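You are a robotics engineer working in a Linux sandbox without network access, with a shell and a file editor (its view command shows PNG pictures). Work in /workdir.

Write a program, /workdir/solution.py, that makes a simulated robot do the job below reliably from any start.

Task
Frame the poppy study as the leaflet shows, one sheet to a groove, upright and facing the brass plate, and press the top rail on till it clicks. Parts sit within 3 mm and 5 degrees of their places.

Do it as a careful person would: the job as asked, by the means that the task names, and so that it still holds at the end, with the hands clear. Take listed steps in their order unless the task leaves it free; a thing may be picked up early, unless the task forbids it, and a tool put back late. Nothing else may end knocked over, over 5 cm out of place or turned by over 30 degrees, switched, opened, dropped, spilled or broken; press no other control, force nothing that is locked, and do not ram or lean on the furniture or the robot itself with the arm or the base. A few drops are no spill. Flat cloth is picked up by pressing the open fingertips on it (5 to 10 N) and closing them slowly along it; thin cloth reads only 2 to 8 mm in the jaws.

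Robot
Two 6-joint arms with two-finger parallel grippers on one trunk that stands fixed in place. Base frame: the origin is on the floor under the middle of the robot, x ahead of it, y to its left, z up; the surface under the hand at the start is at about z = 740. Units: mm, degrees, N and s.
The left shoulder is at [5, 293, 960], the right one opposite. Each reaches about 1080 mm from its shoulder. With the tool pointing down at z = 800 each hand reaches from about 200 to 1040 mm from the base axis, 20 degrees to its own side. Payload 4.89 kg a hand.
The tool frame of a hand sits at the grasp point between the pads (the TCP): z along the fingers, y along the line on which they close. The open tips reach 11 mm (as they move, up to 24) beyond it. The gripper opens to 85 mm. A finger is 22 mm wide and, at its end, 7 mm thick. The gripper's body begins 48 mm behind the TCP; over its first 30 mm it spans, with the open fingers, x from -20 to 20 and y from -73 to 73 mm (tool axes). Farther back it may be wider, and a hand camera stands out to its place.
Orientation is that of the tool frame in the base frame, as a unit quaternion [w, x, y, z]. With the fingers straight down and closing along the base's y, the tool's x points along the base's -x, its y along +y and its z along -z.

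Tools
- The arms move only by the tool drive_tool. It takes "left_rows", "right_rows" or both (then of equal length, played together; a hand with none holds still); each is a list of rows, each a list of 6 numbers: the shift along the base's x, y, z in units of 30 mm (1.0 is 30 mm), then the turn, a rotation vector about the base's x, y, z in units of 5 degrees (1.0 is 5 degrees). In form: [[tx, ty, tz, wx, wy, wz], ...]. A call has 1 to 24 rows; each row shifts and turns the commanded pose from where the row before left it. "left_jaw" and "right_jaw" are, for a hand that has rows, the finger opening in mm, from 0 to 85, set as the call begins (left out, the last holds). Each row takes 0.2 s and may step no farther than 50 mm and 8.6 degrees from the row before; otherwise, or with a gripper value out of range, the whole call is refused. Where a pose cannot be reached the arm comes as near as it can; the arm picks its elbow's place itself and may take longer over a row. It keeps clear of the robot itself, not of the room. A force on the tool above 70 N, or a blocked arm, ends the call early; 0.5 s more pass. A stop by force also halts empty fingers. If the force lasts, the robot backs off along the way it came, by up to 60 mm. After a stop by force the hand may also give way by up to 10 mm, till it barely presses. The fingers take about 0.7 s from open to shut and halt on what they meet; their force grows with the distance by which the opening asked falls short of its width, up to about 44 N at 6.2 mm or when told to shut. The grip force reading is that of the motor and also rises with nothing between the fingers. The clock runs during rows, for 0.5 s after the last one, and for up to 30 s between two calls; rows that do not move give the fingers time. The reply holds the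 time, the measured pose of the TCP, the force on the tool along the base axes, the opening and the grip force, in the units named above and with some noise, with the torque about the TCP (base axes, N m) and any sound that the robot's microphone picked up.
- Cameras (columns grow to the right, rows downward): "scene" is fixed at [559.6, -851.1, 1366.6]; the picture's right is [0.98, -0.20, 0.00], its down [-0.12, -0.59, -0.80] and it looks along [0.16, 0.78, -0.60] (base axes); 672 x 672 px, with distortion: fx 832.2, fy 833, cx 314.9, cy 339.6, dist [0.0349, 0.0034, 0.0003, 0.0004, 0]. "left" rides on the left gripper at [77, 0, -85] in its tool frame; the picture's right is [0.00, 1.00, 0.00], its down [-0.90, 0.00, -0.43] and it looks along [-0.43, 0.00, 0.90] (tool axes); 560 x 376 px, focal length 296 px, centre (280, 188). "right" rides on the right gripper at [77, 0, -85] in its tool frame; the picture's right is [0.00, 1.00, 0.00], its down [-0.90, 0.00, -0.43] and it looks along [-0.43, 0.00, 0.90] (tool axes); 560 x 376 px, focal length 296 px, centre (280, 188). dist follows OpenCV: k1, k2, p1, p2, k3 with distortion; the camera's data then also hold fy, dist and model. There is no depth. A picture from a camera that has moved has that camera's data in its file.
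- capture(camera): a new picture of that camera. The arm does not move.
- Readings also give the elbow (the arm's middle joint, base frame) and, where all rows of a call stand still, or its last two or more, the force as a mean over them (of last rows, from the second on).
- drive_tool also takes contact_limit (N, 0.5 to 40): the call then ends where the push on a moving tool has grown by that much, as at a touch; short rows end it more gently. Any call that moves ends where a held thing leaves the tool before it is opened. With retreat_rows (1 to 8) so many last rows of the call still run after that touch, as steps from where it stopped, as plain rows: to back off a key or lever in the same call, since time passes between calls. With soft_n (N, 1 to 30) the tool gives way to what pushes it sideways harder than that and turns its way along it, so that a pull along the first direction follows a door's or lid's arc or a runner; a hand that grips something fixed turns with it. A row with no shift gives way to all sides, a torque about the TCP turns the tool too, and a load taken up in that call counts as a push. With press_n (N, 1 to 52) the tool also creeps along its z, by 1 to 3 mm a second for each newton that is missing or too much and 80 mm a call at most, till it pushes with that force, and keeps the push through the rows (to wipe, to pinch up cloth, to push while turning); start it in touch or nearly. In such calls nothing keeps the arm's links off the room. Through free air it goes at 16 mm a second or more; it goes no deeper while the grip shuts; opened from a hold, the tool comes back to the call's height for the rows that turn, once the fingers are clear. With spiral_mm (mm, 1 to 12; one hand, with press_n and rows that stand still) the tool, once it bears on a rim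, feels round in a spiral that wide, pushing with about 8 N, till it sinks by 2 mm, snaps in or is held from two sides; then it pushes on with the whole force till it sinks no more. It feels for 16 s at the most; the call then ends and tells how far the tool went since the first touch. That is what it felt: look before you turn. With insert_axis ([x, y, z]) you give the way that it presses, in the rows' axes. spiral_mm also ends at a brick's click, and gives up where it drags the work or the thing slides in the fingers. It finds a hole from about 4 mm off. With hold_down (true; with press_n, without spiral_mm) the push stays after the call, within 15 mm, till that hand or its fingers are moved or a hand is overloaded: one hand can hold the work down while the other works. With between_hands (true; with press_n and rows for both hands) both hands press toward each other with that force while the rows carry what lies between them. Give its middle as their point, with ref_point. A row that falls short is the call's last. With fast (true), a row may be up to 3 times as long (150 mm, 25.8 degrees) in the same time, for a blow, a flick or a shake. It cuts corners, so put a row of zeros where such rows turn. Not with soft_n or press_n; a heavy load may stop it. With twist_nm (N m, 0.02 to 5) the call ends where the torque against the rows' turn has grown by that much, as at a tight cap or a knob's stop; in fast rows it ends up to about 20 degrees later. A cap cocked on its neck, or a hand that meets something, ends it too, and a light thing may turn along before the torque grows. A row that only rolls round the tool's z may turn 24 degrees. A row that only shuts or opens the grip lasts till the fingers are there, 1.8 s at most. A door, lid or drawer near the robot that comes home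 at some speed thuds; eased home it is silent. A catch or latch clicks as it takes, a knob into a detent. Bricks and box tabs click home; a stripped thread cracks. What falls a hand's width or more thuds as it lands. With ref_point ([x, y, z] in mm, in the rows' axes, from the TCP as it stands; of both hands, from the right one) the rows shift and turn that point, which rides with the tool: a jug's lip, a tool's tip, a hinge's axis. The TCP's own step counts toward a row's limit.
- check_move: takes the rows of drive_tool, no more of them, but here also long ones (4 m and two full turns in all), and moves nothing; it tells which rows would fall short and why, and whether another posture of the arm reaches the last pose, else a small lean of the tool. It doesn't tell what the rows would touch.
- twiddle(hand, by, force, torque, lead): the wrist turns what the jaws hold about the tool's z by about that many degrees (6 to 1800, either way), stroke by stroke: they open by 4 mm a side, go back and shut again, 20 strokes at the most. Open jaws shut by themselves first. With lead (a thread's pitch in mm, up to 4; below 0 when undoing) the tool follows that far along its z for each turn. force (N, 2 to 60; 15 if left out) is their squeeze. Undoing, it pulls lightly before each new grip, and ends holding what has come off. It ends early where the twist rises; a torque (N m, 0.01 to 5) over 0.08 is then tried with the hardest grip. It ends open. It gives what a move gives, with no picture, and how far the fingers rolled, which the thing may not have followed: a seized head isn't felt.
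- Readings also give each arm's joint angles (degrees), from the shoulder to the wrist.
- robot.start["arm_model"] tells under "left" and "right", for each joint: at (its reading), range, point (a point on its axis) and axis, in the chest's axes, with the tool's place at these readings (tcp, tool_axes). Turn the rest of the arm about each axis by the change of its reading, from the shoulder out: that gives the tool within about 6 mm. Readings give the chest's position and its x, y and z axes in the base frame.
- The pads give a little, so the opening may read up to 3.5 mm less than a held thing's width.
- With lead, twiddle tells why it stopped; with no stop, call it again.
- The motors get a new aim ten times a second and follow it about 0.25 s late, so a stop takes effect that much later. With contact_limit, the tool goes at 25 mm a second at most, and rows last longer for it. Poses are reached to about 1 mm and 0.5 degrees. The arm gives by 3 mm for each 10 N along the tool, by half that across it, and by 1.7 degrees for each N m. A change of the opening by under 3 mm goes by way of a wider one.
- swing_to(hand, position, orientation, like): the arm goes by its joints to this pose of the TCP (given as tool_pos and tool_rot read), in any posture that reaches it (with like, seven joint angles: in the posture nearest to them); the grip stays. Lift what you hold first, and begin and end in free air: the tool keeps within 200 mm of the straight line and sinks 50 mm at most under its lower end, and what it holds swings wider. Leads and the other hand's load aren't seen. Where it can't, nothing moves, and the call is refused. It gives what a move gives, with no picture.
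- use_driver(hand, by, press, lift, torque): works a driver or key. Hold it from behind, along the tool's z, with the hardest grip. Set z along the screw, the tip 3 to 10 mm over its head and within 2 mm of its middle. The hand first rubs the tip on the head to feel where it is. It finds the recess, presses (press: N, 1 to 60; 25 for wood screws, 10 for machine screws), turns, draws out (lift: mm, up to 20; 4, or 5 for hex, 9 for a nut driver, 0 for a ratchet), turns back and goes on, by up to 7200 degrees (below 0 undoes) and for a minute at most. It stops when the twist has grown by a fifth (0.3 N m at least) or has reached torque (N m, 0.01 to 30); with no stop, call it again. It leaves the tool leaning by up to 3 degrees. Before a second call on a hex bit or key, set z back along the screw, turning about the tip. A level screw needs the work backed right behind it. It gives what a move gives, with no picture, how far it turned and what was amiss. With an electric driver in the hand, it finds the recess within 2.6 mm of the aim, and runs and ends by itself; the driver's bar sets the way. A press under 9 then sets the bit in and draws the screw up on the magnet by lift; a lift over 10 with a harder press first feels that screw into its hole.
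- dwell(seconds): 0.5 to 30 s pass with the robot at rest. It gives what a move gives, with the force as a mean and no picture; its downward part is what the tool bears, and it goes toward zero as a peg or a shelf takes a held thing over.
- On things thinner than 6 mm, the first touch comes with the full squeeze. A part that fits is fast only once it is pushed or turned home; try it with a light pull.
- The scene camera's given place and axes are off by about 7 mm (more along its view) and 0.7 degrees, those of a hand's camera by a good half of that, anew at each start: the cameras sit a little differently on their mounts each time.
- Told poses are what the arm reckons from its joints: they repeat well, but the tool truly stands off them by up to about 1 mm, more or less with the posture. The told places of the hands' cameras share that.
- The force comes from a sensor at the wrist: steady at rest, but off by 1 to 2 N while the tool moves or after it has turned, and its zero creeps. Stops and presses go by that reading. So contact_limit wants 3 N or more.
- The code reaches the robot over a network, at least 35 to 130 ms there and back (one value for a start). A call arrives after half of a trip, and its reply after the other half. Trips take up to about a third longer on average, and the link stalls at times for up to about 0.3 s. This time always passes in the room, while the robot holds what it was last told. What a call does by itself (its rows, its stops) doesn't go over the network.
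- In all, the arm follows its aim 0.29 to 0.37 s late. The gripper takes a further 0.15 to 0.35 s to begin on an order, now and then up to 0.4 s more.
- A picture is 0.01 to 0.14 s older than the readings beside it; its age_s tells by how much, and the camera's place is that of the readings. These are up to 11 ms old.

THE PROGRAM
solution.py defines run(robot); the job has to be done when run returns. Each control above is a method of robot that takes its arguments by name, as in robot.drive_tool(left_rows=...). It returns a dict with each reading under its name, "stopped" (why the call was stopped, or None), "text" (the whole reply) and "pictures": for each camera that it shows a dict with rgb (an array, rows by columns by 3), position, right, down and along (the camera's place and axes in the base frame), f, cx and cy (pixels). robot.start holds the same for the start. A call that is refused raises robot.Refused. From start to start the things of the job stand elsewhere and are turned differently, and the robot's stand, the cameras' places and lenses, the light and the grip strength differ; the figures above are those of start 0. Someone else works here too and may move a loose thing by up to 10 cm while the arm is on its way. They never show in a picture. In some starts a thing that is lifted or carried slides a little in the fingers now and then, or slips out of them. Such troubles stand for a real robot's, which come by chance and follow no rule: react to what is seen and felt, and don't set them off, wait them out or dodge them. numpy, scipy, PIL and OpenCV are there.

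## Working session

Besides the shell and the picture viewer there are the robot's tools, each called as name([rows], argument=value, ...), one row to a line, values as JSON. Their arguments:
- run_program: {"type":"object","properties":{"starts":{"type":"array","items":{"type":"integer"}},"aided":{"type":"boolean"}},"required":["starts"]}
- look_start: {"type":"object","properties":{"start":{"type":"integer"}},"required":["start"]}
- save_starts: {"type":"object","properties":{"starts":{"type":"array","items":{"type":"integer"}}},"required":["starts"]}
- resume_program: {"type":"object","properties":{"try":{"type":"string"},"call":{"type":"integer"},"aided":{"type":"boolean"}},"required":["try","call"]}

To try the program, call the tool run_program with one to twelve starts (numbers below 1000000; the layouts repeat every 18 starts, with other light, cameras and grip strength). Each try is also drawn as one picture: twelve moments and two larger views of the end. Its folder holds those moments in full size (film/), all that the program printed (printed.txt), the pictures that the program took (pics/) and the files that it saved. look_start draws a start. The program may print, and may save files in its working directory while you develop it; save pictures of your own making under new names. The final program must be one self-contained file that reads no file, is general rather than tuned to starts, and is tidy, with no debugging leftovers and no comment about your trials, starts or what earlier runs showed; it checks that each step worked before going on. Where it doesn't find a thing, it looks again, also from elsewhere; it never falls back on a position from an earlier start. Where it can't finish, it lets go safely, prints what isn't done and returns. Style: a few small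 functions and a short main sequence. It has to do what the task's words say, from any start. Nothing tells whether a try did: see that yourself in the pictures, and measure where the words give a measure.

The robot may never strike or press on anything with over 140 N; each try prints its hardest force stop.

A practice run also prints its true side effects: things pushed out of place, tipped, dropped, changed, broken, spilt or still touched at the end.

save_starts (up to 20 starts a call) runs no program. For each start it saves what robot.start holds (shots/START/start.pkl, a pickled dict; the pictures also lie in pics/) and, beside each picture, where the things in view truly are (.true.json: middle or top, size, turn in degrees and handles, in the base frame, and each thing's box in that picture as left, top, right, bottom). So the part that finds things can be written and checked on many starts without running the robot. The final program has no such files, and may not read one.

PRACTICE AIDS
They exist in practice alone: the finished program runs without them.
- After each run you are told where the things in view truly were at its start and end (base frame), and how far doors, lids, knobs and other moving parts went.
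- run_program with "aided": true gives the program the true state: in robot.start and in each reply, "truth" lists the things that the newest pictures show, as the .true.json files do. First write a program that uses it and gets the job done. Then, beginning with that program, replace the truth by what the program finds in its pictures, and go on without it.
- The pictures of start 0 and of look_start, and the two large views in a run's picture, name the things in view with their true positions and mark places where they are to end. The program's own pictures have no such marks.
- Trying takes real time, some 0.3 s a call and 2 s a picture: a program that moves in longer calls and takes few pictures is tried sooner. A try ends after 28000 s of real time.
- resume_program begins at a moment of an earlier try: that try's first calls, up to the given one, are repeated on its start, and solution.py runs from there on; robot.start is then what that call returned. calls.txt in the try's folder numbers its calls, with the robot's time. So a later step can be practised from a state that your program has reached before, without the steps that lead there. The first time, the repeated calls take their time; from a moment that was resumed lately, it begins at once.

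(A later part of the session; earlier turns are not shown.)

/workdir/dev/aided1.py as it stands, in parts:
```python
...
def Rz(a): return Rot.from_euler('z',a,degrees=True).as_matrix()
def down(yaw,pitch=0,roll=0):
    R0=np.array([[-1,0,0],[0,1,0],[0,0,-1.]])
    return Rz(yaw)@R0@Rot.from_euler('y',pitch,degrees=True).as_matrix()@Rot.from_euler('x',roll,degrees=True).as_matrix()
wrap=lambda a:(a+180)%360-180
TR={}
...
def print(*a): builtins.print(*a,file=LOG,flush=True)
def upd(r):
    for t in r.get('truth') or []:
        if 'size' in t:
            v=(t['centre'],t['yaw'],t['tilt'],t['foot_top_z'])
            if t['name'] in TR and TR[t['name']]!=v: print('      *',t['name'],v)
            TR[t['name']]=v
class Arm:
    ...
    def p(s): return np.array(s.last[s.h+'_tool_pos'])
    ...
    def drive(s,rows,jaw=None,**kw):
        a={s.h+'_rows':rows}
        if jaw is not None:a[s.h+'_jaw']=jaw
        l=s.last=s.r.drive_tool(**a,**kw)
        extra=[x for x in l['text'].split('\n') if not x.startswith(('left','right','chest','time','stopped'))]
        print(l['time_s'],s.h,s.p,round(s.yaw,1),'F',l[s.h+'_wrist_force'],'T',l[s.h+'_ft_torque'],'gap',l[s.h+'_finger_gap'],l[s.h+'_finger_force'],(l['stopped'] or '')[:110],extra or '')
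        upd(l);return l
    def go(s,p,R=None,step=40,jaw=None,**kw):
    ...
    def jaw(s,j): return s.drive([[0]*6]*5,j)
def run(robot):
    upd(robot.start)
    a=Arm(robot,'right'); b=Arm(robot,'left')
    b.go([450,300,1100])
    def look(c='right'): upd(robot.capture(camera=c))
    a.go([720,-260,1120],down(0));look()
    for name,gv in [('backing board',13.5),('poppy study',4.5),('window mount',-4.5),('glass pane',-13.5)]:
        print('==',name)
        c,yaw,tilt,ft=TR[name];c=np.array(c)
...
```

run_program(starts=[0,1,2,4,5,6,7,8,9,10], aided=true)

```text
start 0: the program ran to its end; ended at 150 s after 94 calls; force stops 0; side effects: none; picture: runs/006_start0/film.png
truly, at the start (base frame, mm): box frame middle [722.0, -228.0, 822.0], turned -89.0 degrees; glass pane middle [634.0, -24.0, 803.0], turned -89.0 degrees; window mount middle [753.0, -433.0, 803.0], turned -89.0 degrees; poppy study middle [640.0, -434.0, 803.0], turned -89.0 degrees; backing board middle [744.0, -23.0, 803.0], turned -89.0 degrees; top rail middle [602.0, -230.0, 757.0], turned -89.0 degrees; framing board middle [682.0, -229.0, 753.0], turned -89.0 degrees; yellow painting shirt middle [671.0, 385.0, 764.0], its own corners (two of the hem, then the upper outer ends) [[647.0, 412.0, 741.0], [634.0, 364.0, 742.0], [696.0, 294.0, 741.0], [576.0, 463.0, 743.0]], the middle of its top edge [674.0, 426.0, 741.0], 25% lying open
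truly, at the end (base frame, mm): box frame middle [722.0, -227.0, 822.0], turned -89.0 degrees; glass pane middle [709.0, -228.0, 830.0], turned -89.0 degrees; window mount middle [718.0, -227.0, 830.0], turned -89.0 degrees; poppy study middle [726.0, -227.0, 830.0], turned -89.0 degrees; backing board middle [735.0, -227.0, 830.0], turned -89.0 degrees; top rail middle [722.0, -227.0, 897.0], turned -89.0 degrees; framing board middle [682.0, -229.0, 753.0], turned -89.0 degrees; frame leaflet middle [987.0, -190.0, 873.0], turned -85.0 degrees; yellow painting shirt middle [671.0, 385.0, 764.0], its own corners (two of the hem, then the upper outer ends) [[647.0, 412.0, 741.0], [634.0, 364.0, 742.0], [696.0, 294.0, 741.0], [576.0, 463.0, 743.0]], the middle of its top edge [674.0, 426.0, 741.0], 25% lying open

start 1: the program ran to its end; ended at 151 s after 94 calls; force stops 0; side effects: none; picture: runs/006_start1/film.png
truly, at the start (base frame, mm): box frame middle [724.0, -197.0, 822.0], turned -85.0 degrees; glass pane middle [620.0, -1.0, 803.0], turned -85.0 degrees; window mount middle [772.0, -398.0, 803.0], turned -85.0 degrees; poppy study middle [659.0, -409.0, 803.0], turned -85.0 degrees; backing board middle [730.0, 10.0, 803.0], turned -85.0 degrees; top rail middle [541.0, -205.0, 755.0], turned 92.0 degrees
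truly, at the end (base frame, mm): box frame middle [724.0, -197.0, 822.0], turned -85.0 degrees; glass pane middle [710.0, -199.0, 830.0], turned -85.0 degrees; window mount middle [719.0, -197.0, 830.0], turned -85.0 degrees; poppy study middle [728.0, -196.0, 830.0], turned -85.0 degrees; backing board middle [737.0, -196.0, 830.0], turned -85.0 degrees; top rail middle [724.0, -197.0, 897.0], turned 95.0 degrees; framing board middle [684.0, -200.0, 753.0], turned -85.0 degrees; frame leaflet middle [997.0, -252.0, 873.0], turned -89.0 degrees; yellow painting shirt middle [672.0, 435.0, 764.0], its own corners (two of the hem, then the upper outer ends) [[647.0, 462.0, 741.0], [634.0, 414.0, 742.0], [696.0, 344.0, 741.0], [577.0, 513.0, 743.0]], the middle of its top edge [674.0, 476.0, 741.0], 25% lying open

start 2: the program ran to its end; ended at 156 s after 94 calls; force stops 0; side effects: none; picture: runs/006_start2/film.png
truly, at the start (base frame, mm): box frame middle [767.0, -309.0, 822.0], turned -91.0 degrees; glass pane middle [686.0, -103.0, 803.0], turned -91.0 degrees; window mount middle [793.0, -514.0, 803.0], turned -91.0 degrees; poppy study middle [679.0, -513.0, 803.0], turned -91.0 degrees; backing board middle [796.0, -104.0, 803.0], turned -91.0 degrees; top rail middle [624.0, -83.0, 757.0], turned 79.0 degrees; framing board middle [727.0, -308.0, 753.0], turned -91.0 degrees
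truly, at the end (base frame, mm): box frame middle [767.0, -309.0, 822.0], turned -91.0 degrees; glass pane middle [753.0, -308.0, 830.0], turned -91.0 degrees; window mount middle [763.0, -309.0, 830.0], turned -91.0 degrees; poppy study middle [772.0, -309.0, 830.0], turned -91.0 degrees; backing board middle [796.0, -104.0, 803.0], turned -91.0 degrees; top rail middle [767.0, -309.0, 896.0], turned 89.0 degrees; framing board middle [727.0, -308.0, 753.0], turned -91.0 degrees; frame leaflet middle [1036.0, -385.0, 873.0], turned -85.0 degrees; yellow painting shirt middle [721.0, 335.0, 764.0], its own corners (two of the hem, then the upper outer ends) [[697.0, 362.0, 741.0], [684.0, 315.0, 742.0], [746.0, 244.0, 741.0], [626.0, 413.0, 743.0]], the middle of its top edge [724.0, 376.0, 741.0], 25% lying open

start 4: the program ran to its end; ended at 157 s after 94 calls; force stops 0; side effects: none; picture: runs/006_start4/film.png
truly, at the start (base frame, mm): box frame middle [727.0, -276.0, 822.0], turned -88.0 degrees; glass pane middle [635.0, -74.0, 803.0], turned -88.0 degrees; window mount middle [762.0, -480.0, 803.0], turned -88.0 degrees; poppy study middle [649.0, -484.0, 803.0], turned -88.0 degrees; backing board middle [745.0, -70.0, 803.0], turned -88.0 degrees; top rail middle [607.0, -280.0, 757.0], turned -88.0 degrees; framing board middle [687.0, -277.0, 753.0], turned -88.0 degrees
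truly, at the end (base frame, mm): box frame middle [696.0, -271.0, 822.0], turned -88.0 degrees; glass pane middle [683.0, -272.0, 830.0], turned -88.0 degrees; window mount middle [692.0, -271.0, 830.0], turned -88.0 degrees; poppy study middle [701.0, -270.0, 830.0], turned -88.0 degrees; backing board middle [745.0, -70.0, 803.0], turned -88.0 degrees; top rail middle [696.0, -271.0, 896.0], turned -88.0 degrees; framing board middle [687.0, -277.0, 753.0], turned -88.0 degrees; frame leaflet middle [974.0, -304.0, 873.0], turned -93.0 degrees; yellow painting shirt middle [671.0, 335.0, 764.0], its own corners (two of the hem, then the upper outer ends) [[647.0, 362.0, 741.0], [634.0, 314.0, 742.0], [696.0, 244.0, 741.0], [576.0, 413.0, 743.0]], the middle of its top edge [674.0, 376.0, 741.0], 25% lying open

start 5: the program ran to its end; ended at 154 s after 94 calls; force stops 0; side effects: none; picture: runs/006_start5/film.png
truly, at the start (base frame, mm): box frame middle [704.0, -253.0, 822.0], turned 165.0 degrees; glass pane middle [647.0, -3.0, 803.0], turned -91.0 degrees; window mount middle [750.0, -415.0, 803.0], turned -91.0 degrees; poppy study middle [637.0, -413.0, 803.0], turned -91.0 degrees; backing board middle [757.0, -5.0, 803.0], turned -91.0 degrees; top rail middle [607.0, -45.0, 757.0], turned 88.0 degrees; framing board middle [687.0, -209.0, 753.0], turned -91.0 degrees
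truly, at the end (base frame, mm): box frame middle [704.0, -253.0, 822.0], turned 165.0 degrees; glass pane middle [708.0, -240.0, 830.0], turned 165.0 degrees; window mount middle [742.0, -415.0, 803.0], turned -91.0 degrees; poppy study middle [703.0, -258.0, 830.0], turned 165.0 degrees; backing board middle [700.0, -266.0, 830.0], turned 165.0 degrees; top rail middle [609.0, -45.0, 757.0], turned 89.0 degrees; framing board middle [687.0, -209.0, 753.0], turned -91.0 degrees; frame leaflet middle [983.0, -293.0, 873.0], turned -87.0 degrees; yellow painting shirt middle [671.0, 435.0, 764.0], its own corners (two of the hem, then the upper outer ends) [[647.0, 462.0, 741.0], [634.0, 414.0, 742.0], [696.0, 344.0, 741.0], [576.0, 513.0, 743.0]], the middle of its top edge [674.0, 476.0, 741.0], 25% lying open

start 6: the program ran to its end; ended at 157 s after 94 calls; force stops 0; side effects: none; picture: runs/006_start6/film.png
truly, at the start (base frame, mm): box frame middle [721.0, -234.0, 822.0], turned -88.0 degrees; glass pane middle [629.0, -32.0, 803.0], turned -88.0 degrees; window mount middle [756.0, -438.0, 803.0], turned -88.0 degrees; poppy study middle [642.0, -442.0, 803.0], turned -88.0 degrees; backing board middle [739.0, -29.0, 803.0], turned -88.0 degrees; top rail middle [552.0, -164.0, 757.0], turned -102.0 degrees; framing board middle [681.0, -236.0, 753.0], turned -88.0 degrees
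truly, at the end (base frame, mm): box frame middle [721.0, -234.0, 822.0], turned -88.0 degrees; glass pane middle [708.0, -235.0, 830.0], turned -88.0 degrees; window mount middle [716.0, -235.0, 830.0], turned -88.0 degrees; poppy study middle [726.0, -234.0, 830.0], turned -88.0 degrees; backing board middle [797.0, -27.0, 757.0], turned -91.0 degrees; top rail middle [721.0, -234.0, 896.0], turned 92.0 degrees; framing board middle [681.0, -236.0, 753.0], turned -88.0 degrees; frame leaflet middle [961.0, -299.0, 873.0], turned -86.0 degrees; yellow painting shirt middle [671.0, 385.0, 764.0], its own corners (two of the hem, then the upper outer ends) [[647.0, 412.0, 741.0], [634.0, 364.0, 742.0], [696.0, 294.0, 741.0], [576.0, 463.0, 743.0]], the middle of its top edge [674.0, 426.0, 741.0], 25% lying open

start 7: the program ran to its end; ended at 151 s after 94 calls; force stops 0; side effects: none; picture: runs/006_start7/film.png
truly, at the start (base frame, mm): box frame middle [772.0, -250.0, 822.0], turned -90.0 degrees; glass pane middle [687.0, -45.0, 803.0], turned -90.0 degrees; window mount middle [801.0, -455.0, 803.0], turned -90.0 degrees; poppy study middle [687.0, -455.0, 803.0], turned -90.0 degrees; backing board middle [797.0, -45.0, 803.0], turned -90.0 degrees; top rail middle [612.0, -182.0, 757.0], turned -70.0 degrees; framing board middle [732.0, -250.0, 753.0], turned -90.0 degrees
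truly, at the end (base frame, mm): box frame middle [772.0, -249.0, 822.0], turned -90.0 degrees; glass pane middle [758.0, -248.0, 830.0], turned -90.0 degrees; window mount middle [768.0, -249.0, 830.0], turned -90.0 degrees; backing board middle [785.0, -249.0, 830.0], turned -90.0 degrees; top rail middle [772.0, -249.0, 896.0], turned -90.0 degrees; framing board middle [732.0, -250.0, 753.0], turned -90.0 degrees; frame leaflet middle [1017.0, -295.0, 873.0], turned -99.0 degrees; yellow painting shirt middle [721.0, 385.0, 764.0], its own corners (two of the hem, then the upper outer ends) [[697.0, 412.0, 741.0], [684.0, 365.0, 742.0], [746.0, 294.0, 741.0], [626.0, 463.0, 743.0]], the middle of its top edge [724.0, 426.0, 741.0], 25% lying open

start 8: the program ran to its end; ended at 152 s after 94 calls; force stops 0; side effects: none; picture: runs/006_start8/film.png
truly, at the start (base frame, mm): box frame middle [724.0, -307.0, 822.0], turned -90.0 degrees; glass pane middle [638.0, -103.0, 803.0], turned -90.0 degrees; window mount middle [755.0, -512.0, 803.0], turned -90.0 degrees; poppy study middle [641.0, -513.0, 803.0], turned -90.0 degrees; backing board middle [748.0, -102.0, 803.0], turned -90.0 degrees; top rail middle [563.0, -326.0, 757.0], turned -78.0 degrees
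truly, at the end (base frame, mm): box frame middle [724.0, -307.0, 822.0], turned -90.0 degrees; glass pane middle [710.0, -308.0, 830.0], turned -90.0 degrees; window mount middle [719.0, -307.0, 830.0], turned -90.0 degrees; poppy study middle [729.0, -307.0, 830.0], turned -90.0 degrees; backing board middle [738.0, -306.0, 830.0], turned -90.0 degrees; top rail middle [724.0, -307.0, 897.0], turned -90.0 degrees; framing board middle [684.0, -308.0, 753.0], turned -90.0 degrees; frame leaflet middle [1004.0, -244.0, 873.0], turned -108.0 degrees; yellow painting shirt middle [671.0, 335.0, 764.0], its own corners (two of the hem, then the upper outer ends) [[647.0, 362.0, 741.0], [634.0, 314.0, 742.0], [696.0, 244.0, 741.0], [576.0, 413.0, 743.0]], the middle of its top edge [674.0, 376.0, 741.0], 25% lying open

start 9: the program ran to its end; ended at 170 s after 94 calls; force stops 0; side effects: none; picture: runs/006_start9/film.png
truly, at the start (base frame, mm): box frame middle [797.0, -268.0, 822.0], turned 90.0 degrees; glass pane middle [648.0, -51.0, 803.0], turned -90.0 degrees; window mount middle [763.0, -461.0, 803.0], turned -90.0 degrees; poppy study middle [649.0, -461.0, 803.0], turned -90.0 degrees; backing board middle [758.0, -51.0, 803.0], turned -90.0 degrees; top rail middle [579.0, -196.0, 757.0], turned 100.0 degrees; framing board middle [693.0, -256.0, 753.0], turned -90.0 degrees
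truly, at the end (base frame, mm): box frame middle [797.0, -268.0, 822.0], turned 90.0 degrees; glass pane middle [810.0, -268.0, 830.0], turned 90.0 degrees; window mount middle [763.0, -462.0, 803.0], turned -90.0 degrees; backing board middle [784.0, -268.0, 830.0], turned 90.0 degrees; top rail middle [798.0, -268.0, 897.0], turned -90.0 degrees; frame leaflet middle [989.0, -252.0, 873.0], turned -89.0 degrees; framing board middle [693.0, -256.0, 753.0], turned -90.0 degrees; yellow painting shirt middle [671.0, 385.0, 764.0], its own corners (two of the hem, then the upper outer ends) [[647.0, 412.0, 741.0], [634.0, 364.0, 742.0], [696.0, 294.0, 741.0], [576.0, 463.0, 743.0]], the middle of its top edge [674.0, 426.0, 741.0], 25% lying open

start 10: the program ran to its end; ended at 152 s after 94 calls; force stops 0; side effects: none; picture: runs/006_start10/film.png
truly, at the start (base frame, mm): box frame middle [718.0, -330.0, 822.0], turned -87.0 degrees; glass pane middle [624.0, -129.0, 803.0], turned -87.0 degrees; window mount middle [756.0, -533.0, 803.0], turned -87.0 degrees; poppy study middle [643.0, -538.0, 803.0], turned -87.0 degrees; backing board middle [734.0, -124.0, 803.0], turned -87.0 degrees; top rail middle [572.0, -249.0, 757.0], turned -93.0 degrees; framing board middle [678.0, -332.0, 753.0], turned -87.0 degrees
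truly, at the end (base frame, mm): box frame middle [718.0, -330.0, 822.0], turned -87.0 degrees; glass pane middle [705.0, -331.0, 830.0], turned -87.0 degrees; window mount middle [714.0, -331.0, 830.0], turned -87.0 degrees; poppy study middle [723.0, -330.0, 830.0], turned -87.0 degrees; backing board middle [732.0, -328.0, 830.0], turned -87.0 degrees; top rail middle [718.0, -330.0, 897.0], turned 93.0 degrees; framing board middle [678.0, -332.0, 753.0], turned -87.0 degrees; frame leaflet middle [965.0, -373.0, 873.0], turned -88.0 degrees; yellow painting shirt middle [671.0, 285.0, 764.0], its own corners (two of the hem, then the upper outer ends) [[647.0, 312.0, 741.0], [634.0, 264.0, 742.0], [696.0, 194.0, 741.0], [576.0, 363.0, 743.0]], the middle of its top edge [674.0, 326.0, 741.0], 25% lying open
```

```bash
cd /workdir; f(){ awk "/== $2/{p=1;print;next} /==/{p=0} p" runs/006_start$1/log.txt | sed -e 's/ T \[[^]]*\]//; s/right //' | cut -c1-190 | head -${3:-18}; }; echo S2; f 2 backing 14; echo S4; f 4 backing 20; echo S5; f 5 window 14; echo S6; f 6 backing 20; echo S9; f 9 window 14
```

```text
S2
== backing board
6.9 [ 720.  -260.3  999.4] -0.0 F [0.3, 0.2, 0.4] gap 85.1 0.0  
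10.0 [ 794.9 -104.2  960.1] 89.0 F [-4.4, -4.9, 0.1] gap 30.4 0.0  
11.9 [ 795.8 -104.5  866.3] 89.0 F [-4.6, -4.9, 0.2] gap 30.4 0.1  
14.2 [ 796.  -104.4  866.4] 89.0 F [-4.2, -5.0, 0.3] gap 4.0 19.9  
15.8 [ 796.5 -104.5  899.8] 89.0 F [-4.3, -4.9, -0.2] gap 0.0 17.0  
      * backing board ([796.0, -104.0, 803.0], -91.0, 1, [748.0, 858.0])
16.6 [ 797.  -104.6  900. ] 89.0 F [-2.8, -4.5, -0.1] gap 0.0 17.2 stopped in row 2 (right hand): the held thing left the tool; the commanded pose is now the measured one 
      * backing board ([796.0, -104.0, 803.0], -91.0, 0, [748.0, 858.0])
19.2 [ 780.2 -308.6 1029.3] 89.0 F [-3.9, -4.9, 0.1] gap 0.0 17.5  
20.1 [ 780.8 -308.7 1030. ] 89.0 F [-4.1, -5.0, 0.5] gap 0.0 17.2  
21.6 [ 780.4 -309.9 1008.7] 89.0 F [-4.2, -4.7, 0.6] gap 0.0 17.5  
22.6 [ 780.6 -309.1 1008.8] 89.0 F [-4.1, -5.1, 0.6] gap 0.0 16.4  
24.6 [ 780.5 -308.8  994.1] 89.0 F [-0.1, 0.4, 0.0] gap 0.0 17.3  
S4
== backing board
8.0 [ 719.9 -259.4  999.9] -0.0 F [0.2, -0.3, -0.3] gap 85.2 0.0  
11.2 [745.5 -70.5 960.1] 92.3 F [-0.6, -1.9, -1.5] gap 30.4 0.0  
13.1 [744.9 -70.1 866. ] 92.1 F [-0.5, -1.1, -1.4] gap 30.4 0.1  
15.2 [744.8 -69.9 866. ] 91.6 F [-0.4, -1.3, -1.5] gap 4.0 25.6  
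      * backing board ([744.0, -70.0, 803.0], -88.0, 0, [748.0, 858.0])
17.2 [744.9 -70.  900.2] 92.1 F [-0.4, -1.0, -1.9] gap 0.0 22.1 stopped in row 4 (right hand): the held thing left the tool; the commanded pose is now the measured one 
      * backing board ([745.0, -70.0, 803.0], -88.0, 0, [748.0, 858.0])
18.9 [ 744.7  -70.  1030.2] 92.1 F [-0.2, -1.3, -2.4] gap 0.0 21.4  
21.1 [ 740.1 -276.  1030.2] 92.1 F [-0.7, -0.8, -1.8] gap 0.0 21.4  
22.0 [ 741.2 -275.4 1029.6] 92.1 F [-0.5, -1.2, -1.8] gap 0.0 22.0  
23.5 [ 740.2 -275.1 1008.8] 91.7 F [-0.7, -1.3, -1.7] gap 0.0 21.4  
24.4 [ 741.2 -275.5 1010. ] 92.3 F [-0.2, -1.1, -1.9] gap 0.0 21.3  
26.5 [ 740.2 -275.4  992.2] 91.8 F [0.1, 0.1, 0.2] gap 0.0 21.6  
31.9 [ 740.2 -275.7  879.9] 92.2 F [0.0, 0.0, 0.3] gap 0.0 21.6  
      * box frame ([697.0, -271.0, 822.0], -88.0, 0, [748.0, 896.0])
34.2 [ 740.2 -275.7  880. ] 92.2 F [0.1, 0.0, 0.4] gap 24.8 0.1  
35.6 [ 740.2 -275.5  979.5] 91.6 F [-0.4, -0.7, 0.0] gap 24.8 0.1  
S5
== window mount
65.0 [ 702.6 -257.5  999.8] -0.1 F [0.1, 0.2, -1.0] gap 24.9 0.0  
68.1 [ 747.1 -414.9  960.5] 89.3 F [-3.1, -0.9, -3.4] gap 30.0 0.0  
70.0 [ 747.2 -414.6  865.6] 89.1 F [-3.1, -1.2, -2.7] gap 30.0 0.1  
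72.4 [ 747.2 -414.6  865.7] 89.1 F [-3.2, -1.2, -3.2] gap 2.7 28.4  
      * window mount ([747.0, -415.0, 803.0], -91.0, 0, [748.0, 858.0])
74.4 [ 747.  -414.7  900.4] 88.5 F [-3.0, -1.0, -3.6] gap 0.0 27.8 stopped in row 4 (right hand): the held thing left the tool; the commanded pose is now the measured one 
      * window mount ([743.0, -415.0, 803.0], -91.0, 5, [748.0, 858.0])
76.2 [ 746.8 -414.9 1029.9] 89.1 F [-3.0, -1.1, -3.7] gap 0.0 27.0  
78.3 [ 705.6 -248.7 1030.1] 37.1 F [-1.7, -0.8, -1.8] gap 0.0 27.1  
80.5 [ 705.5 -248.7 1029.2] -15.1 F [0.1, 0.2, -0.1] gap 0.0 27.1  
82.0 [ 705.1 -248.6 1009.7] -15.1 F [0.1, -0.1, -0.1] gap 0.0 27.4  
83.0 [ 705.2 -248.7 1008.7] -14.9 F [0.3, 0.1, -0.3] gap 0.0 27.0  
85.1 [ 705.2 -249.3  992.8] -15.1 F [0.1, -0.2, 0.1] gap 0.0 27.6  
S6
== backing board
6.2 [ 719.8 -260.3  999.7] -0.0 F [0.3, -0.3, 0.3] gap 85.2 0.1  
9.3 [739.2 -28.1 960.2] 91.9 F [-5.0, -3.1, -2.5] gap 30.4 0.1  
11.2 [739.2 -29.2 866.3] 91.8 F [-4.3, -2.0, -2.4] gap 30.4 0.1  
13.6 [739.2 -29.1 865.9] 91.8 F [-4.8, -2.0, -2.2] gap 4.0 31.3  
      * backing board ([740.0, -29.0, 803.0], -88.0, 0, [748.0, 858.0])
15.2 [738.8 -29.7 900.5] 92.1 F [-4.6, -2.8, -2.9] gap 0.0 25.7  
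      * backing board ([774.0, -28.0, 807.0], -88.0, 41, [763.0, 850.0])
16.1 [739.1 -29.9 901.5] 92.1 F [-4.6, -2.4, -2.1] gap 0.0 25.9 stopped in row 2 (right hand): the held thing left the tool; the commanded pose is now the measured one 
      * backing board ([797.0, -27.0, 757.0], -91.0, 106, [740.0, 774.0])
18.6 [ 733.6 -233.5 1030.2] 92.1 F [-4.5, -2.4, -2.4] gap 0.0 26.1  
19.6 [ 735.2 -232.6 1029. ] 92.1 F [-4.2, -2.3, -2.4] gap 0.0 25.7  
21.1 [ 734.7 -233.7 1008.7] 92.1 F [-4.1, -3.0, -2.3] gap 0.0 25.8  
22.1 [ 734.7 -233.7 1010. ] 91.8 F [-4.7, -3.0, -2.4] gap 0.0 25.7  
24.2 [ 734.6 -233.9  993.2] 92.3 F [0.2, 0.0, 0.3] gap 0.0 25.4  
29.5 [ 734.4 -233.7  880. ] 91.9 F [0.1, 0.5, 0.0] gap 0.0 25.9  
31.9 [ 734.3 -233.7  879.9] 91.9 F [-0.7, 0.4, -0.1] gap 24.8 0.1  
33.3 [ 734.2 -233.6  980.7] 91.9 F [-0.6, 0.5, -0.3] gap 24.8 0.1  
S9
== window mount
73.1 [ 791.8 -267.7 1000.3] -0.2 F [0.0, -0.6, 0.5] gap 24.9 0.0  
76.2 [ 759.6 -461.3  959.4] 90.2 F [0.9, -1.3, 0.8] gap 30.0 0.1  
78.1 [ 759.9 -460.8  866.3] 90.2 F [0.3, -0.8, 1.3] gap 30.0 0.0  
80.5 [ 759.5 -460.   866. ] 90.2 F [0.7, -1.3, 1.8] gap 2.9 34.4  
      * window mount ([759.0, -461.0, 803.0], -90.0, 0, [748.0, 858.0])
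82.0 [ 758.9 -461.1  899.8] 89.6 F [0.5, -1.0, 1.1] gap 0.0 32.2  
      * window mount ([763.0, -462.0, 803.0], -90.0, 4, [748.0, 858.0])
82.8 [ 758.9 -461.1  899.4] 89.6 F [0.7, -1.2, 1.3] gap 0.0 31.6 stopped in row 1 (right hand): the held thing left the tool; the commanded pose is now the measured one 
85.9 [ 801.6 -267.6 1030.8] -0.5 F [0.6, -1.1, 0.2] gap 0.0 31.6  
89.1 [ 802.7 -267.5 1029.4] -90.0 F [0.1, -0.8, -0.4] gap 0.0 31.4  
90.8 [ 800.8 -268.  1008.8] -89.8 F [-0.1, -0.2, 0.3] gap 0.0 31.6  
91.7 [ 801.8 -268.1 1008.7] -89.8 F [-0.1, -0.1, -0.1] gap 0.0 32.4  
93.8 [ 801.9 -268.5  993.7] -90.4 F [0.1, 0.0, 0.1] gap 0.0 32.1  
```

```bash
cd /workdir; cat > dev/ana1.py <<'EOF'
import sys,re,ast,numpy as np,glob
for d in sorted(glob.glob(sys.argv[1]+'_start*')):
    cur=None;tcp=None;out=[];fr=None;rel=None;gap=99
    for l in open(d+'/log.txt'):
        if l.startswith('=='): cur=l[3:].strip().replace('rail','top rail');rel=None;continue
        m=re.match(r'([\d.]+) right \[([^\]]*)\] (\S+).*gap (\S+) (\S+)(.*)',l)
        if m:
            t=float(m[1]);tcp=np.array(m[2].split(),float);yaw=float(m[3]);gap=float(m[4]);ff=float(m[5])
            if m[6].strip(): out.append(f'{t} {cur[:4]} z{tcp[2]:.0f} '+re.sub(r'stopped in row \d+ \(right hand\): ','',m[6].strip())[:28]+(' '+m[6][m[6].index("['"):] if "['" in m[6] else ''))
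            continue
        m=re.match(r'\s+\* (.*?) (\(.*\))',l)
        if m:
            v=ast.literal_eval(m[2]);c=np.array(v[0])
            if m[1]==cur and 0.5<gap<50 and ff>5:
                a=np.radians(yaw);dd=c-tcp;r=np.array([dd[0]*np.cos(a)+dd[1]*np.sin(a),-dd[0]*np.sin(a)+dd[1]*np.cos(a),dd[2],v[2]])
                if rel is not None and np.abs(r-rel).max()>1.9: out.append(f'{t} {cur[:4]} z{tcp[2]:.0f} SLIDE {(r-rel).round(0)}');rel=r
                if rel is None: rel=r
            elif m[1]=='box frame':
                if fr is None or np.abs(c-fr).max()>2: out.append(f'{t} frame {v[:2]}')
                fr=c
            elif m[1]=='top rail' and c[2]<800: out.append(f'{t} rail {v[:3]}')
    print(d[5:],' | '.join(out))
EOF
python3 dev/ana1.py runs/006
```

```text
006_start0 29.1 back z893 the force on the tool change | 29.1 frame ([722.0, -227.0, 822.0], -89.0) | 145.0 top  z919 the force on the tool change
006_start1 29.1 back z893 the force on the tool change | 144.7 top  z919 the force on the tool change | 147.1 top  z912 SLIDE [ -0.   0.   1. -10.]
006_start10 29.6 back z893 the force on the tool change | 147.0 top  z919 the force on the tool change
006_start2 16.6 back z900 the held thing left the tool | 49.9 popp z1031 SLIDE [-0.  1. -7.  0.] | 84.3 wind z1002 the force on the tool change | 150.2 top  z909 the force on the tool change ['heard: snap']
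006_start4 17.2 back z900 the held thing left the tool | 31.9 frame ([697.0, -271.0, 822.0], -88.0) | 111.1 glas z1030 SLIDE [ 0. -1. -5.  0.] | 145.3 top  z956 SLIDE [ 0.  0. -4.  1.] | 151.3 top  z918 the force on the tool change ['heard: snap']
006_start5 31.3 back z894 the force on the tool change | 49.4 popp z1030 SLIDE [ 0.  1. -5.  0.] | 74.4 wind z900 the held thing left the tool | 135.8 top  z782 the force on the tool change | 137.8 top  z790 the held thing left the tool | 137.8 rail ([609.0, -45.0, 757.0], 89.0, 0) | 138.8 top  z799 the held thing left the tool | 147.5 top  z909 the force on the tool change
006_start6 16.1 back z902 the held thing left the tool | 76.5 wind z1030 SLIDE [-1.  1. -6.  0.] | 147.0 top  z960 SLIDE [ -0.   1. -14.   0.] | 151.0 top  z923 the force on the tool change ['heard: snap']
006_start7 29.0 back z894 the force on the tool change | 57.7 frame ([772.0, -249.0, 822.0], -90.0) | 85.8 wind z913 SLIDE [ 1.  0. -6.  0.] | 102.7 glas z1030 SLIDE [ 0.  1. -7.  0.] | 105.0 glas z1030 SLIDE [-0. -1. -4. -1.] | 144.8 top  z909 the force on the tool change ['heard: snap']
006_start8 29.7 back z894 the force on the tool change | 146.6 top  z918 the force on the tool change | 146.6 top  z918 SLIDE [-1.  0. -1.  2.]
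006_start9 21.7 back z1030 SLIDE [-0. -0. -6.  1.] | 34.2 back z900 the force on the tool change | 82.8 wind z899 the held thing left the tool | 155.3 top  z960 SLIDE [-0.  0. -3.  0.] | 164.7 top  z922 the force on the tool change | 166.4 frame ([798.0, -268.0, 822.0], 90.0)
```

```bash
cd /workdir; python3 - <<'EOF'
s=open('dev/aided1.py').read()
s=s[:s.index('def run(robot)')]
s+='''
CAM=np.array([77,0,-85.])
def aim(target,dist,heading,tilt):
    """tilt: angle of the line of sight from straight down"""
    R=down(heading,15-tilt)
    ray=R@np.array([-np.sin(np.radians(15)),0,np.cos(np.radians(15))])
    return np.array(target)-ray*dist-R@CAM,R
def run(robot):
    upd(robot.start)
    a=Arm(robot,'right'); b=Arm(robot,'left')
    out=[]
    def look(tag,c='right'):
        r=robot.capture(camera=c);upd(r);h=a if c=='right' else b
        out.append(dict(tag=tag,hand=c,pic=r['pictures'][c],p=h.p,R=h.R,gap=h.last[c+'_finger_gap'],truth=dict(TR),rp=a.p,rR=a.R))
        pickle.dump(out,open('shots.pkl','wb'))
    b.go([450,300,1100])
    a.go(*aim([660,-260,748],480,0,5));look('over0')
    a.go(*aim([760,-260,748],480,0,5));look('over1')
    f,fy,_,_=TR['box frame'];f=np.array(f)
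    for k,(h,t) in enumerate([(0,35),(70,15),(-70,15)]):
        a.go(*aim(f,300,h,t));look('cal%d'%k)
    a.go([*a.p[:2],1020],down(0))
    for name,gv in [('backing board',13.5),('poppy study',4.5),('window mount',-4.5),('glass pane',-13.5)]:
      for attempt in range(3):
        print('==',name)
        c,yaw,tilt,ft=TR[name];c=np.array(c)
        if tilt>20: return
        d=wrap(TR['box frame'][1]-yaw); flip=0 if d>0 else 180
        R=down(yaw+flip)
        if tilt>=3:c=c-Rz(yaw)[:,1]*4*np.sign(c[0]-C0.get(name,c[0]-1))
        c[:2]=C0.setdefault(name+'xy',c[:2].copy());C0[name]=c[0]
        a.go(*aim(c,270,yaw+90,35));look(name+' front')
        a.go([*c[:2],930],R,jaw=30);look(name+' above')
        D=30
        a.go([*c[:2],858+24-D],R,step=20);a.jaw(0)
        l=a.go([*c[:2],1025],R,step=20)
        if l['stopped'] or l['right_finger_gap']<1:
            a.go([*c[:2],1025],R,jaw=30);look('lost');continue
        break
      f,fy,_,_=TR['box frame'];t=np.array(f)+Rz(fy)@[0,gv,0];R=down(fy+flip)
      a.go([*t[:2],1025],down(a.yaw+d/2),step=30);a.go([*t[:2],1025],R,step=30)
      hs=np.arange(-80,-24,5);h=hs[np.argmax(np.abs(np.sin(np.radians(hs-fy))))]
      b.go(*aim([*f[:2],890],330,h,55));look(name+' side','left');look(name+' hover')
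      if name=='backing board':
          for dy in [0,0,.2,.2,.2,.2,0,-.2,-.2,-.2,-.2,0,1,-1]: a.drive([[0,dy/30,0,0,0,0]])
          for dx in [.2,.2,.2,.2,0,-.2,-.2,-.2,-.2,0,1,-1]: a.drive([[dx/30,0,0,0,0,0]])
          for dx in [-1,-1,-1,1,1,1]: a.drive([[0,0,dx/30,0,0,0]])
      f,fy,_,_=TR['box frame'];t=np.array(f)+Rz(fy)@[0,gv,0];R=down(fy+flip)
      z=887+110+24-D
      a.go([*t[:2],z+4],R,step=10,contact_limit=5)
      a.go([*t[:2],z-12],R,step=3,contact_limit=5)
      a.go([*t[:2],887+24 if gv<13 else 870],R,step=5,contact_limit=8)
      a.jaw(25)
      a.go([*t[:2],980],R);look(name+' in');look(name+' in side','left')
      b.go([450,300,1100],down(0))
      a.go([*t[:2],1020],down(0))
    print('== rail')
    a.go(*aim([660,-260,748],480,0,5),jaw=85);look('over2')
    c,yaw,tilt,ft=TR['top rail'];c=np.array(c)
    a.go(*aim(c,270,0,30));look('rail front')
    if abs(wrap(yaw))>90: yaw=wrap(yaw+180)
    R=down(yaw)
    a.go([*c[:2],930],R,jaw=65);look('rail above')
    a.go([*c[:2],c[2]+14],R,step=20,contact_limit=10);a.jaw(0)
    l=a.go([*c[:2],960],R,step=20)
    if l['stopped']: return
    f,fy,_,_=TR['box frame']
    if abs(wrap(fy))>90: fy=wrap(fy+180)
    R=down(fy)
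    a.go([*f[:2],950],R,step=30)
    b.go(*aim([*f[:2],860],330,h,55));look('rail side','left');look('rail hover')
    a.go([*f[:2],900],R,step=3,contact_limit=6)
    for F in (15,25):
        l=a.drive([[0]*6]*5,press_n=F)
    a.jaw(65);a.go([*f[:2],1000],R);look('rail on');look('rail on side','left')
C0={}
'''
open('dev/aided2.py','w').write(s)
EOF
cp dev/aided2.py solution.py
```

```text
(no output)
```

run_program(starts=[6,1,9,11], aided=true)

```text
start 6: the program ran to its end; ended at 253 s after 164 calls; force stops 0; side effects: none; picture: runs/007_start6/film.png
truly, at the start (base frame, mm): box frame middle [721.0, -234.0, 822.0], turned -88.0 degrees; glass pane middle [629.0, -32.0, 803.0], turned -88.0 degrees; window mount middle [756.0, -438.0, 803.0], turned -88.0 degrees; poppy study middle [642.0, -442.0, 803.0], turned -88.0 degrees; backing board middle [739.0, -29.0, 803.0], turned -88.0 degrees; top rail middle [552.0, -164.0, 757.0], turned -102.0 degrees; framing board middle [681.0, -236.0, 753.0], turned -88.0 degrees
truly, at the end (base frame, mm): box frame middle [716.0, -236.0, 822.0], turned -91.0 degrees; glass pane middle [702.0, -236.0, 830.0], turned -91.0 degrees; window mount middle [806.0, -303.0, 755.0], turned -87.0 degrees; poppy study middle [722.0, -242.0, 910.0], turned -92.0 degrees; backing board middle [730.0, -236.0, 830.0], turned -91.0 degrees; top rail middle [574.0, -176.0, 757.0], turned -102.0 degrees; framing board middle [681.0, -236.0, 753.0], turned -88.0 degrees; yellow painting shirt middle [671.0, 385.0, 764.0], its own corners (two of the hem, then the upper outer ends) [[647.0, 412.0, 741.0], [634.0, 364.0, 742.0], [696.0, 294.0, 741.0], [576.0, 463.0, 743.0]], the middle of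 its top edge [674.0, 426.0, 741.0], 25% lying open; frame leaflet middle [961.0, -299.0, 873.0], turned -86.0 degrees

start 1: the program ran to its end; ended at 226 s after 148 calls; force stops 0; side effects: none; picture: runs/007_start1/film.png
truly, at the start (base frame, mm): box frame middle [724.0, -197.0, 822.0], turned -85.0 degrees; glass pane middle [620.0, -1.0, 803.0], turned -85.0 degrees; window mount middle [772.0, -398.0, 803.0], turned -85.0 degrees; poppy study middle [659.0, -409.0, 803.0], turned -85.0 degrees; backing board middle [730.0, 10.0, 803.0], turned -85.0 degrees; top rail middle [541.0, -205.0, 755.0], turned 92.0 degrees
truly, at the end (base frame, mm): box frame middle [724.0, -197.0, 822.0], turned -85.0 degrees; glass pane middle [711.0, -199.0, 830.0], turned -85.0 degrees; window mount middle [719.0, -197.0, 830.0], turned -85.0 degrees; poppy study middle [729.0, -196.0, 830.0], turned -85.0 degrees; top rail middle [724.0, -197.0, 896.0], turned 95.0 degrees; framing board middle [684.0, -200.0, 753.0], turned -85.0 degrees; frame leaflet middle [997.0, -252.0, 873.0], turned -89.0 degrees

start 9: the program ran to its end; ended at 253 s after 148 calls; force stops 0; side effects: none; picture: runs/007_start9/film.png
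truly, at the start (base frame, mm): box frame middle [797.0, -268.0, 822.0], turned 90.0 degrees; glass pane middle [648.0, -51.0, 803.0], turned -90.0 degrees; window mount middle [763.0, -461.0, 803.0], turned -90.0 degrees; poppy study middle [649.0, -461.0, 803.0], turned -90.0 degrees; backing board middle [758.0, -51.0, 803.0], turned -90.0 degrees; top rail middle [579.0, -196.0, 757.0], turned 100.0 degrees; framing board middle [693.0, -256.0, 753.0], turned -90.0 degrees
truly, at the end (base frame, mm): box frame middle [798.0, -268.0, 822.0], turned 90.0 degrees; backing board middle [784.0, -269.0, 830.0], turned 90.0 degrees; top rail middle [798.0, -268.0, 896.0], turned -90.0 degrees; frame leaflet middle [989.0, -252.0, 873.0], turned -89.0 degrees; framing board middle [693.0, -256.0, 753.0], turned -90.0 degrees

start 11: the program ran to its end; ended at 229 s after 148 calls; force stops 0; side effects: none; picture: runs/007_start11/film.png
truly, at the start (base frame, mm): box frame middle [703.0, -281.0, 822.0], turned -173.0 degrees; glass pane middle [645.0, -69.0, 803.0], turned -89.0 degrees; window mount middle [765.0, -477.0, 803.0], turned -89.0 degrees; poppy study middle [651.0, -479.0, 803.0], turned -89.0 degrees; backing board middle [755.0, -67.0, 803.0], turned -89.0 degrees; top rail middle [553.0, -111.0, 756.0], turned 93.0 degrees; yellow painting shirt middle [671.0, 335.0, 764.0], its own corners (two of the hem, then the upper outer ends) [[647.0, 362.0, 741.0], [634.0, 314.0, 742.0], [696.0, 244.0, 741.0], [576.0, 413.0, 743.0]], the middle of its top edge [674.0, 376.0, 741.0], 25% lying open
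truly, at the end (base frame, mm): box frame middle [704.0, -281.0, 822.0], turned -173.0 degrees; glass pane middle [702.0, -268.0, 830.0], turned -173.0 degrees; window mount middle [703.0, -276.0, 830.0], turned -173.0 degrees; poppy study middle [705.0, -286.0, 830.0], turned -173.0 degrees; backing board middle [705.0, -294.0, 830.0], turned -173.0 degrees; top rail middle [704.0, -281.0, 896.0], turned -173.0 degrees; framing board middle [693.0, -273.0, 753.0], turned -89.0 degrees; frame leaflet middle [992.0, -372.0, 873.0], turned -99.0 degrees
```

```bash
cd /workdir; python3 dev/ana1.py runs/007; sed -e 's/ T \[[^]]*\]//' runs/007_start1/log.txt | grep -v '\*' | awk '/== back/{p=1} p' | head -44 | cut -c1-60 | paste - - ; tail -12 runs/007_start1/log.txt | cut -c1-250
```

```text
007_start1 75.0 back z879 the force on the tool change | 209.6 top  z960 SLIDE [ 0. -1. -1. -3.] | 217.9 top  z920 the force on the tool change | 217.9 top  z920 SLIDE [ 0. -0.  0. -2.] | 219.6 top  z910 ['heard: snap'] ['heard: snap'] | 219.6 top  z910 SLIDE [-0.  0.  1. -5.]
007_start11 79.4 back z879 the force on the tool change | 79.4 frame ([704.0, -281.0, 822.0], -173.0) | 96.6 rail ([553.0, -111.0, 756.0], 92.0, 15) | 221.3 top  z920 the force on the tool change | 224.8 top  z905 ['heard: snap'] ['heard: snap'] | 224.8 top  z905 SLIDE [ -0.  -0.   5. -15.]
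007_start6 30.9 back z960 the held thing left the tool | 45.2 back z1024 SLIDE [-0.  1. -7.  0.] | 92.0 back z886 the force on the tool change | 114.1 popp z950 the held thing left the tool | 128.6 popp z990 the held thing left the tool | 140.9 rail ([553.0, -164.0, 757.0], -102.0, 0) | 154.0 popp z990 the force on the tool change | 155.2 popp z988 the force on the tool change | 155.2 popp z988 SLIDE [1. 0. 0. 2.] | 179.2 frame ([717.0, -234.0, 825.0], -88.0) | 179.2 rail ([552.0, -164.0, 757.0], -102.0, 0) | 185.8 frame ([713.0, -235.0, 827.0], -88.0) | 187.0 wind z995 the force on the tool change | 188.3 wind z994 the force on the tool change | 190.4 frame ([709.0, -235.0, 828.0], -88.0) | 198.2 wind z1019 ['heard: thud'] ['heard: thud'] | 198.2 frame ([716.0, -236.0, 822.0], -91.0) | 223.3 glas z958 the force on the tool change | 252.7 top  z923 the held thing left the tool | 252.7 rail ([574.0, -176.0, 757.0], -102.0, 0)
007_start9 80.6 back z879 the force on the tool change | 106.3 popp z1026 SLIDE [  1.  -0. -10.   0.] | 109.4 popp z1025 SLIDE [-0.  0. -4.  0.] | 237.2 top  z949 SLIDE [-0. -1. -8.  0.] | 244.5 top  z916 the force on the tool change ['heard: snap'] | 248.0 frame ([798.0, -268.0, 822.0], 90.0)
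== backing board	20.5 right [677.2   5.1 970.4] 5.2 F [0.1, -0.1, -0.4] gap 8
23.8 right [729.7   9.8 929.3] 94.9 F [1.8, -4.2, 0.0] gap 2	25.4 right [729.8   9.7 852.4] 94.9 F [1.9, -3.7, 0.1] gap 2
27.9 right [729.7   9.7 852.2] 94.9 F [2.0, -4.1, 0.2] gap 4	30.4 right [ 730.     9.5 1024.8] 94.9 F [2.1, -4.0, -1.1] g
32.5 right [ 738.2 -195.6 1025.2] 94.9 F [2.4, -4.0, -0.6] g	33.4 right [ 736.7 -195.6 1025.1] 94.9 F [2.2, -4.0, -0.6] g
36.5 left [ 582.  -131.3 1063.6] -24.6 F [-0.8, 2.3, 3.2] ga	37.6 right [ 736.7 -195.9 1025. ] 94.9 F [2.2, -3.8, -0.7] g
38.5 right [ 736.7 -195.9 1025. ] 94.9 F [2.3, -3.9, -0.7] g	39.4 right [ 737.5 -195.2 1024.6] 94.9 F [2.1, -4.0, -0.8] g
40.3 right [ 737.4 -195.2 1024.8] 94.9 F [2.0, -3.8, -0.8] g	41.2 right [ 737.4 -195.2 1024.7] 94.9 F [2.1, -4.0, -0.6] g
42.1 right [ 737.4 -195.2 1024.7] 94.9 F [2.1, -3.8, -0.8] g	43.1 right [ 737.4 -195.2 1024.7] 94.9 F [1.9, -3.8, -0.6] g
44.0 right [ 737.4 -195.2 1024.7] 94.9 F [2.1, -3.7, -0.8] g	44.9 right [ 737.4 -195.2 1024.7] 94.9 F [2.1, -3.7, -0.7] g
45.8 right [ 737.4 -195.2 1024.7] 94.9 F [2.0, -4.1, -0.6] g	46.7 right [ 737.4 -195.2 1024.7] 94.9 F [2.2, -3.7, -0.5] g
47.6 right [ 737.4 -195.2 1024.7] 94.9 F [2.1, -3.8, -0.5] g	48.5 right [ 737.4 -195.2 1024.7] 94.9 F [2.0, -4.0, -0.5] g
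49.5 right [ 737.4 -195.2 1024.7] 94.9 F [2.0, -4.0, -0.6] g	50.4 right [ 737.4 -195.2 1024.7] 94.9 F [2.1, -4.0, -0.6] g
51.3 right [ 737.4 -195.2 1024.7] 94.9 F [1.9, -4.1, -0.5] g	52.2 right [ 737.4 -195.2 1024.7] 94.9 F [2.0, -4.0, -0.4] g
53.1 right [ 738.2 -195.7 1024.5] 94.9 F [2.0, -3.9, -0.6] g	54.0 right [ 738.1 -195.7 1024.6] 94.9 F [2.0, -4.1, -0.3] g
55.0 right [ 738.1 -195.6 1024.6] 94.9 F [2.1, -4.2, -0.6] g	55.9 right [ 738.1 -195.6 1024.6] 94.9 F [2.0, -4.1, -0.5] g
56.8 right [ 737.3 -195.  1025.1] 94.9 F [2.1, -3.9, -1.0] g	57.7 right [ 737.5 -195.2 1024.9] 94.9 F [1.8, -3.7, -0.8] g
58.6 right [ 737.5 -195.2 1024.9] 94.9 F [2.2, -4.0, -1.0] g	59.5 right [ 737.5 -195.2 1024.9] 94.9 F [2.0, -3.8, -0.9] g
60.4 right [ 737.5 -195.2 1024.9] 94.9 F [1.9, -3.9, -1.0] g	61.4 right [ 737.7 -195.3 1023.8] 94.9 F [2.2, -4.1, -0.8] g
62.3 right [ 737.4 -195.3 1022.7] 94.9 F [2.2, -3.8, -0.7] g	63.2 right [ 737.5 -195.4 1022.7] 94.9 F [2.1, -3.9, -0.8] g
64.1 right [ 737.5 -195.3 1022.7] 94.9 F [2.0, -4.1, -0.8] g	65.0 right [ 737.  -196.1 1024.1] 94.9 F [2.1, -3.9, -0.7] g
65.9 right [ 737.7 -195.2 1025. ] 94.9 F [2.2, -3.8, -0.8] g	67.8 right [ 736.9 -195.9  995.3] 94.9 F [0.0, 0.0, -0.2] ga
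69.8 right [ 737.6 -196.2  978.9] 95.2 F [0.3, 0.1, -0.2] ga	75.0 right [ 738.  -196.2  878.9] 95.1 F [-0.7, -0.2, 0.8] g
211.7 right [ 724.3 -196.9  949.7] -85.1 F [0.3, 0.0, -1.1] T [0.01, 0.04, 0.01] gap 45.2 24.6  
      * top rail ([724.0, -196.0, 934.0], 95.0, 6, [921.0, 946.0])
214.8 left [ 582.  -131.  1032.8] -24.4 F [-0.5, 2.3, 2.9] T [-0.15, 0.18, -0.09] gap 85.2 0.0  
      * top rail ([724.0, -197.0, 933.0], 95.0, 6, [921.0, 946.0])
      * top rail ([724.0, -196.0, 933.0], 95.0, 6, [921.0, 946.0])
217.9 right [ 724.6 -197.1  920.4] -85.1 F [-0.1, -0.9, -1.1] T [0.01, -0.01, -0.04] gap 45.2 23.8 stopped in row 12 (right hand): the force on the tool changed by as much as was asked; the commanded pose now  
      * top rail ([724.0, -197.0, 905.0], 95.0, 5, [890.0, 919.0])
219.6 right [ 724.6 -197.1  910. ] -84.7 F [-2.1, -0.6, 10.8] T [-0.08, 0.18, 0.01] gap 44.0 23.0  ['heard: snap']
      * top rail ([724.0, -197.0, 896.0], 95.0, 0, [886.0, 905.0])
222.3 right [ 724.4 -196.9  901.7] -84.7 F [-3.4, -1.1, 16.0] T [0.0, 0.12, 0.0] gap 44.0 26.8  
224.8 right [ 724.4 -196.9  901.8] -84.7 F [0.1, 0.0, 0.4] T [-0.02, 0.01, 0.0] gap 65.2 0.0  
226.1 right [ 723.5 -197.1  992.4] -85.1 F [0.0, -0.2, 0.0] T [0.03, -0.01, -0.03] gap 65.2 0.1  
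```

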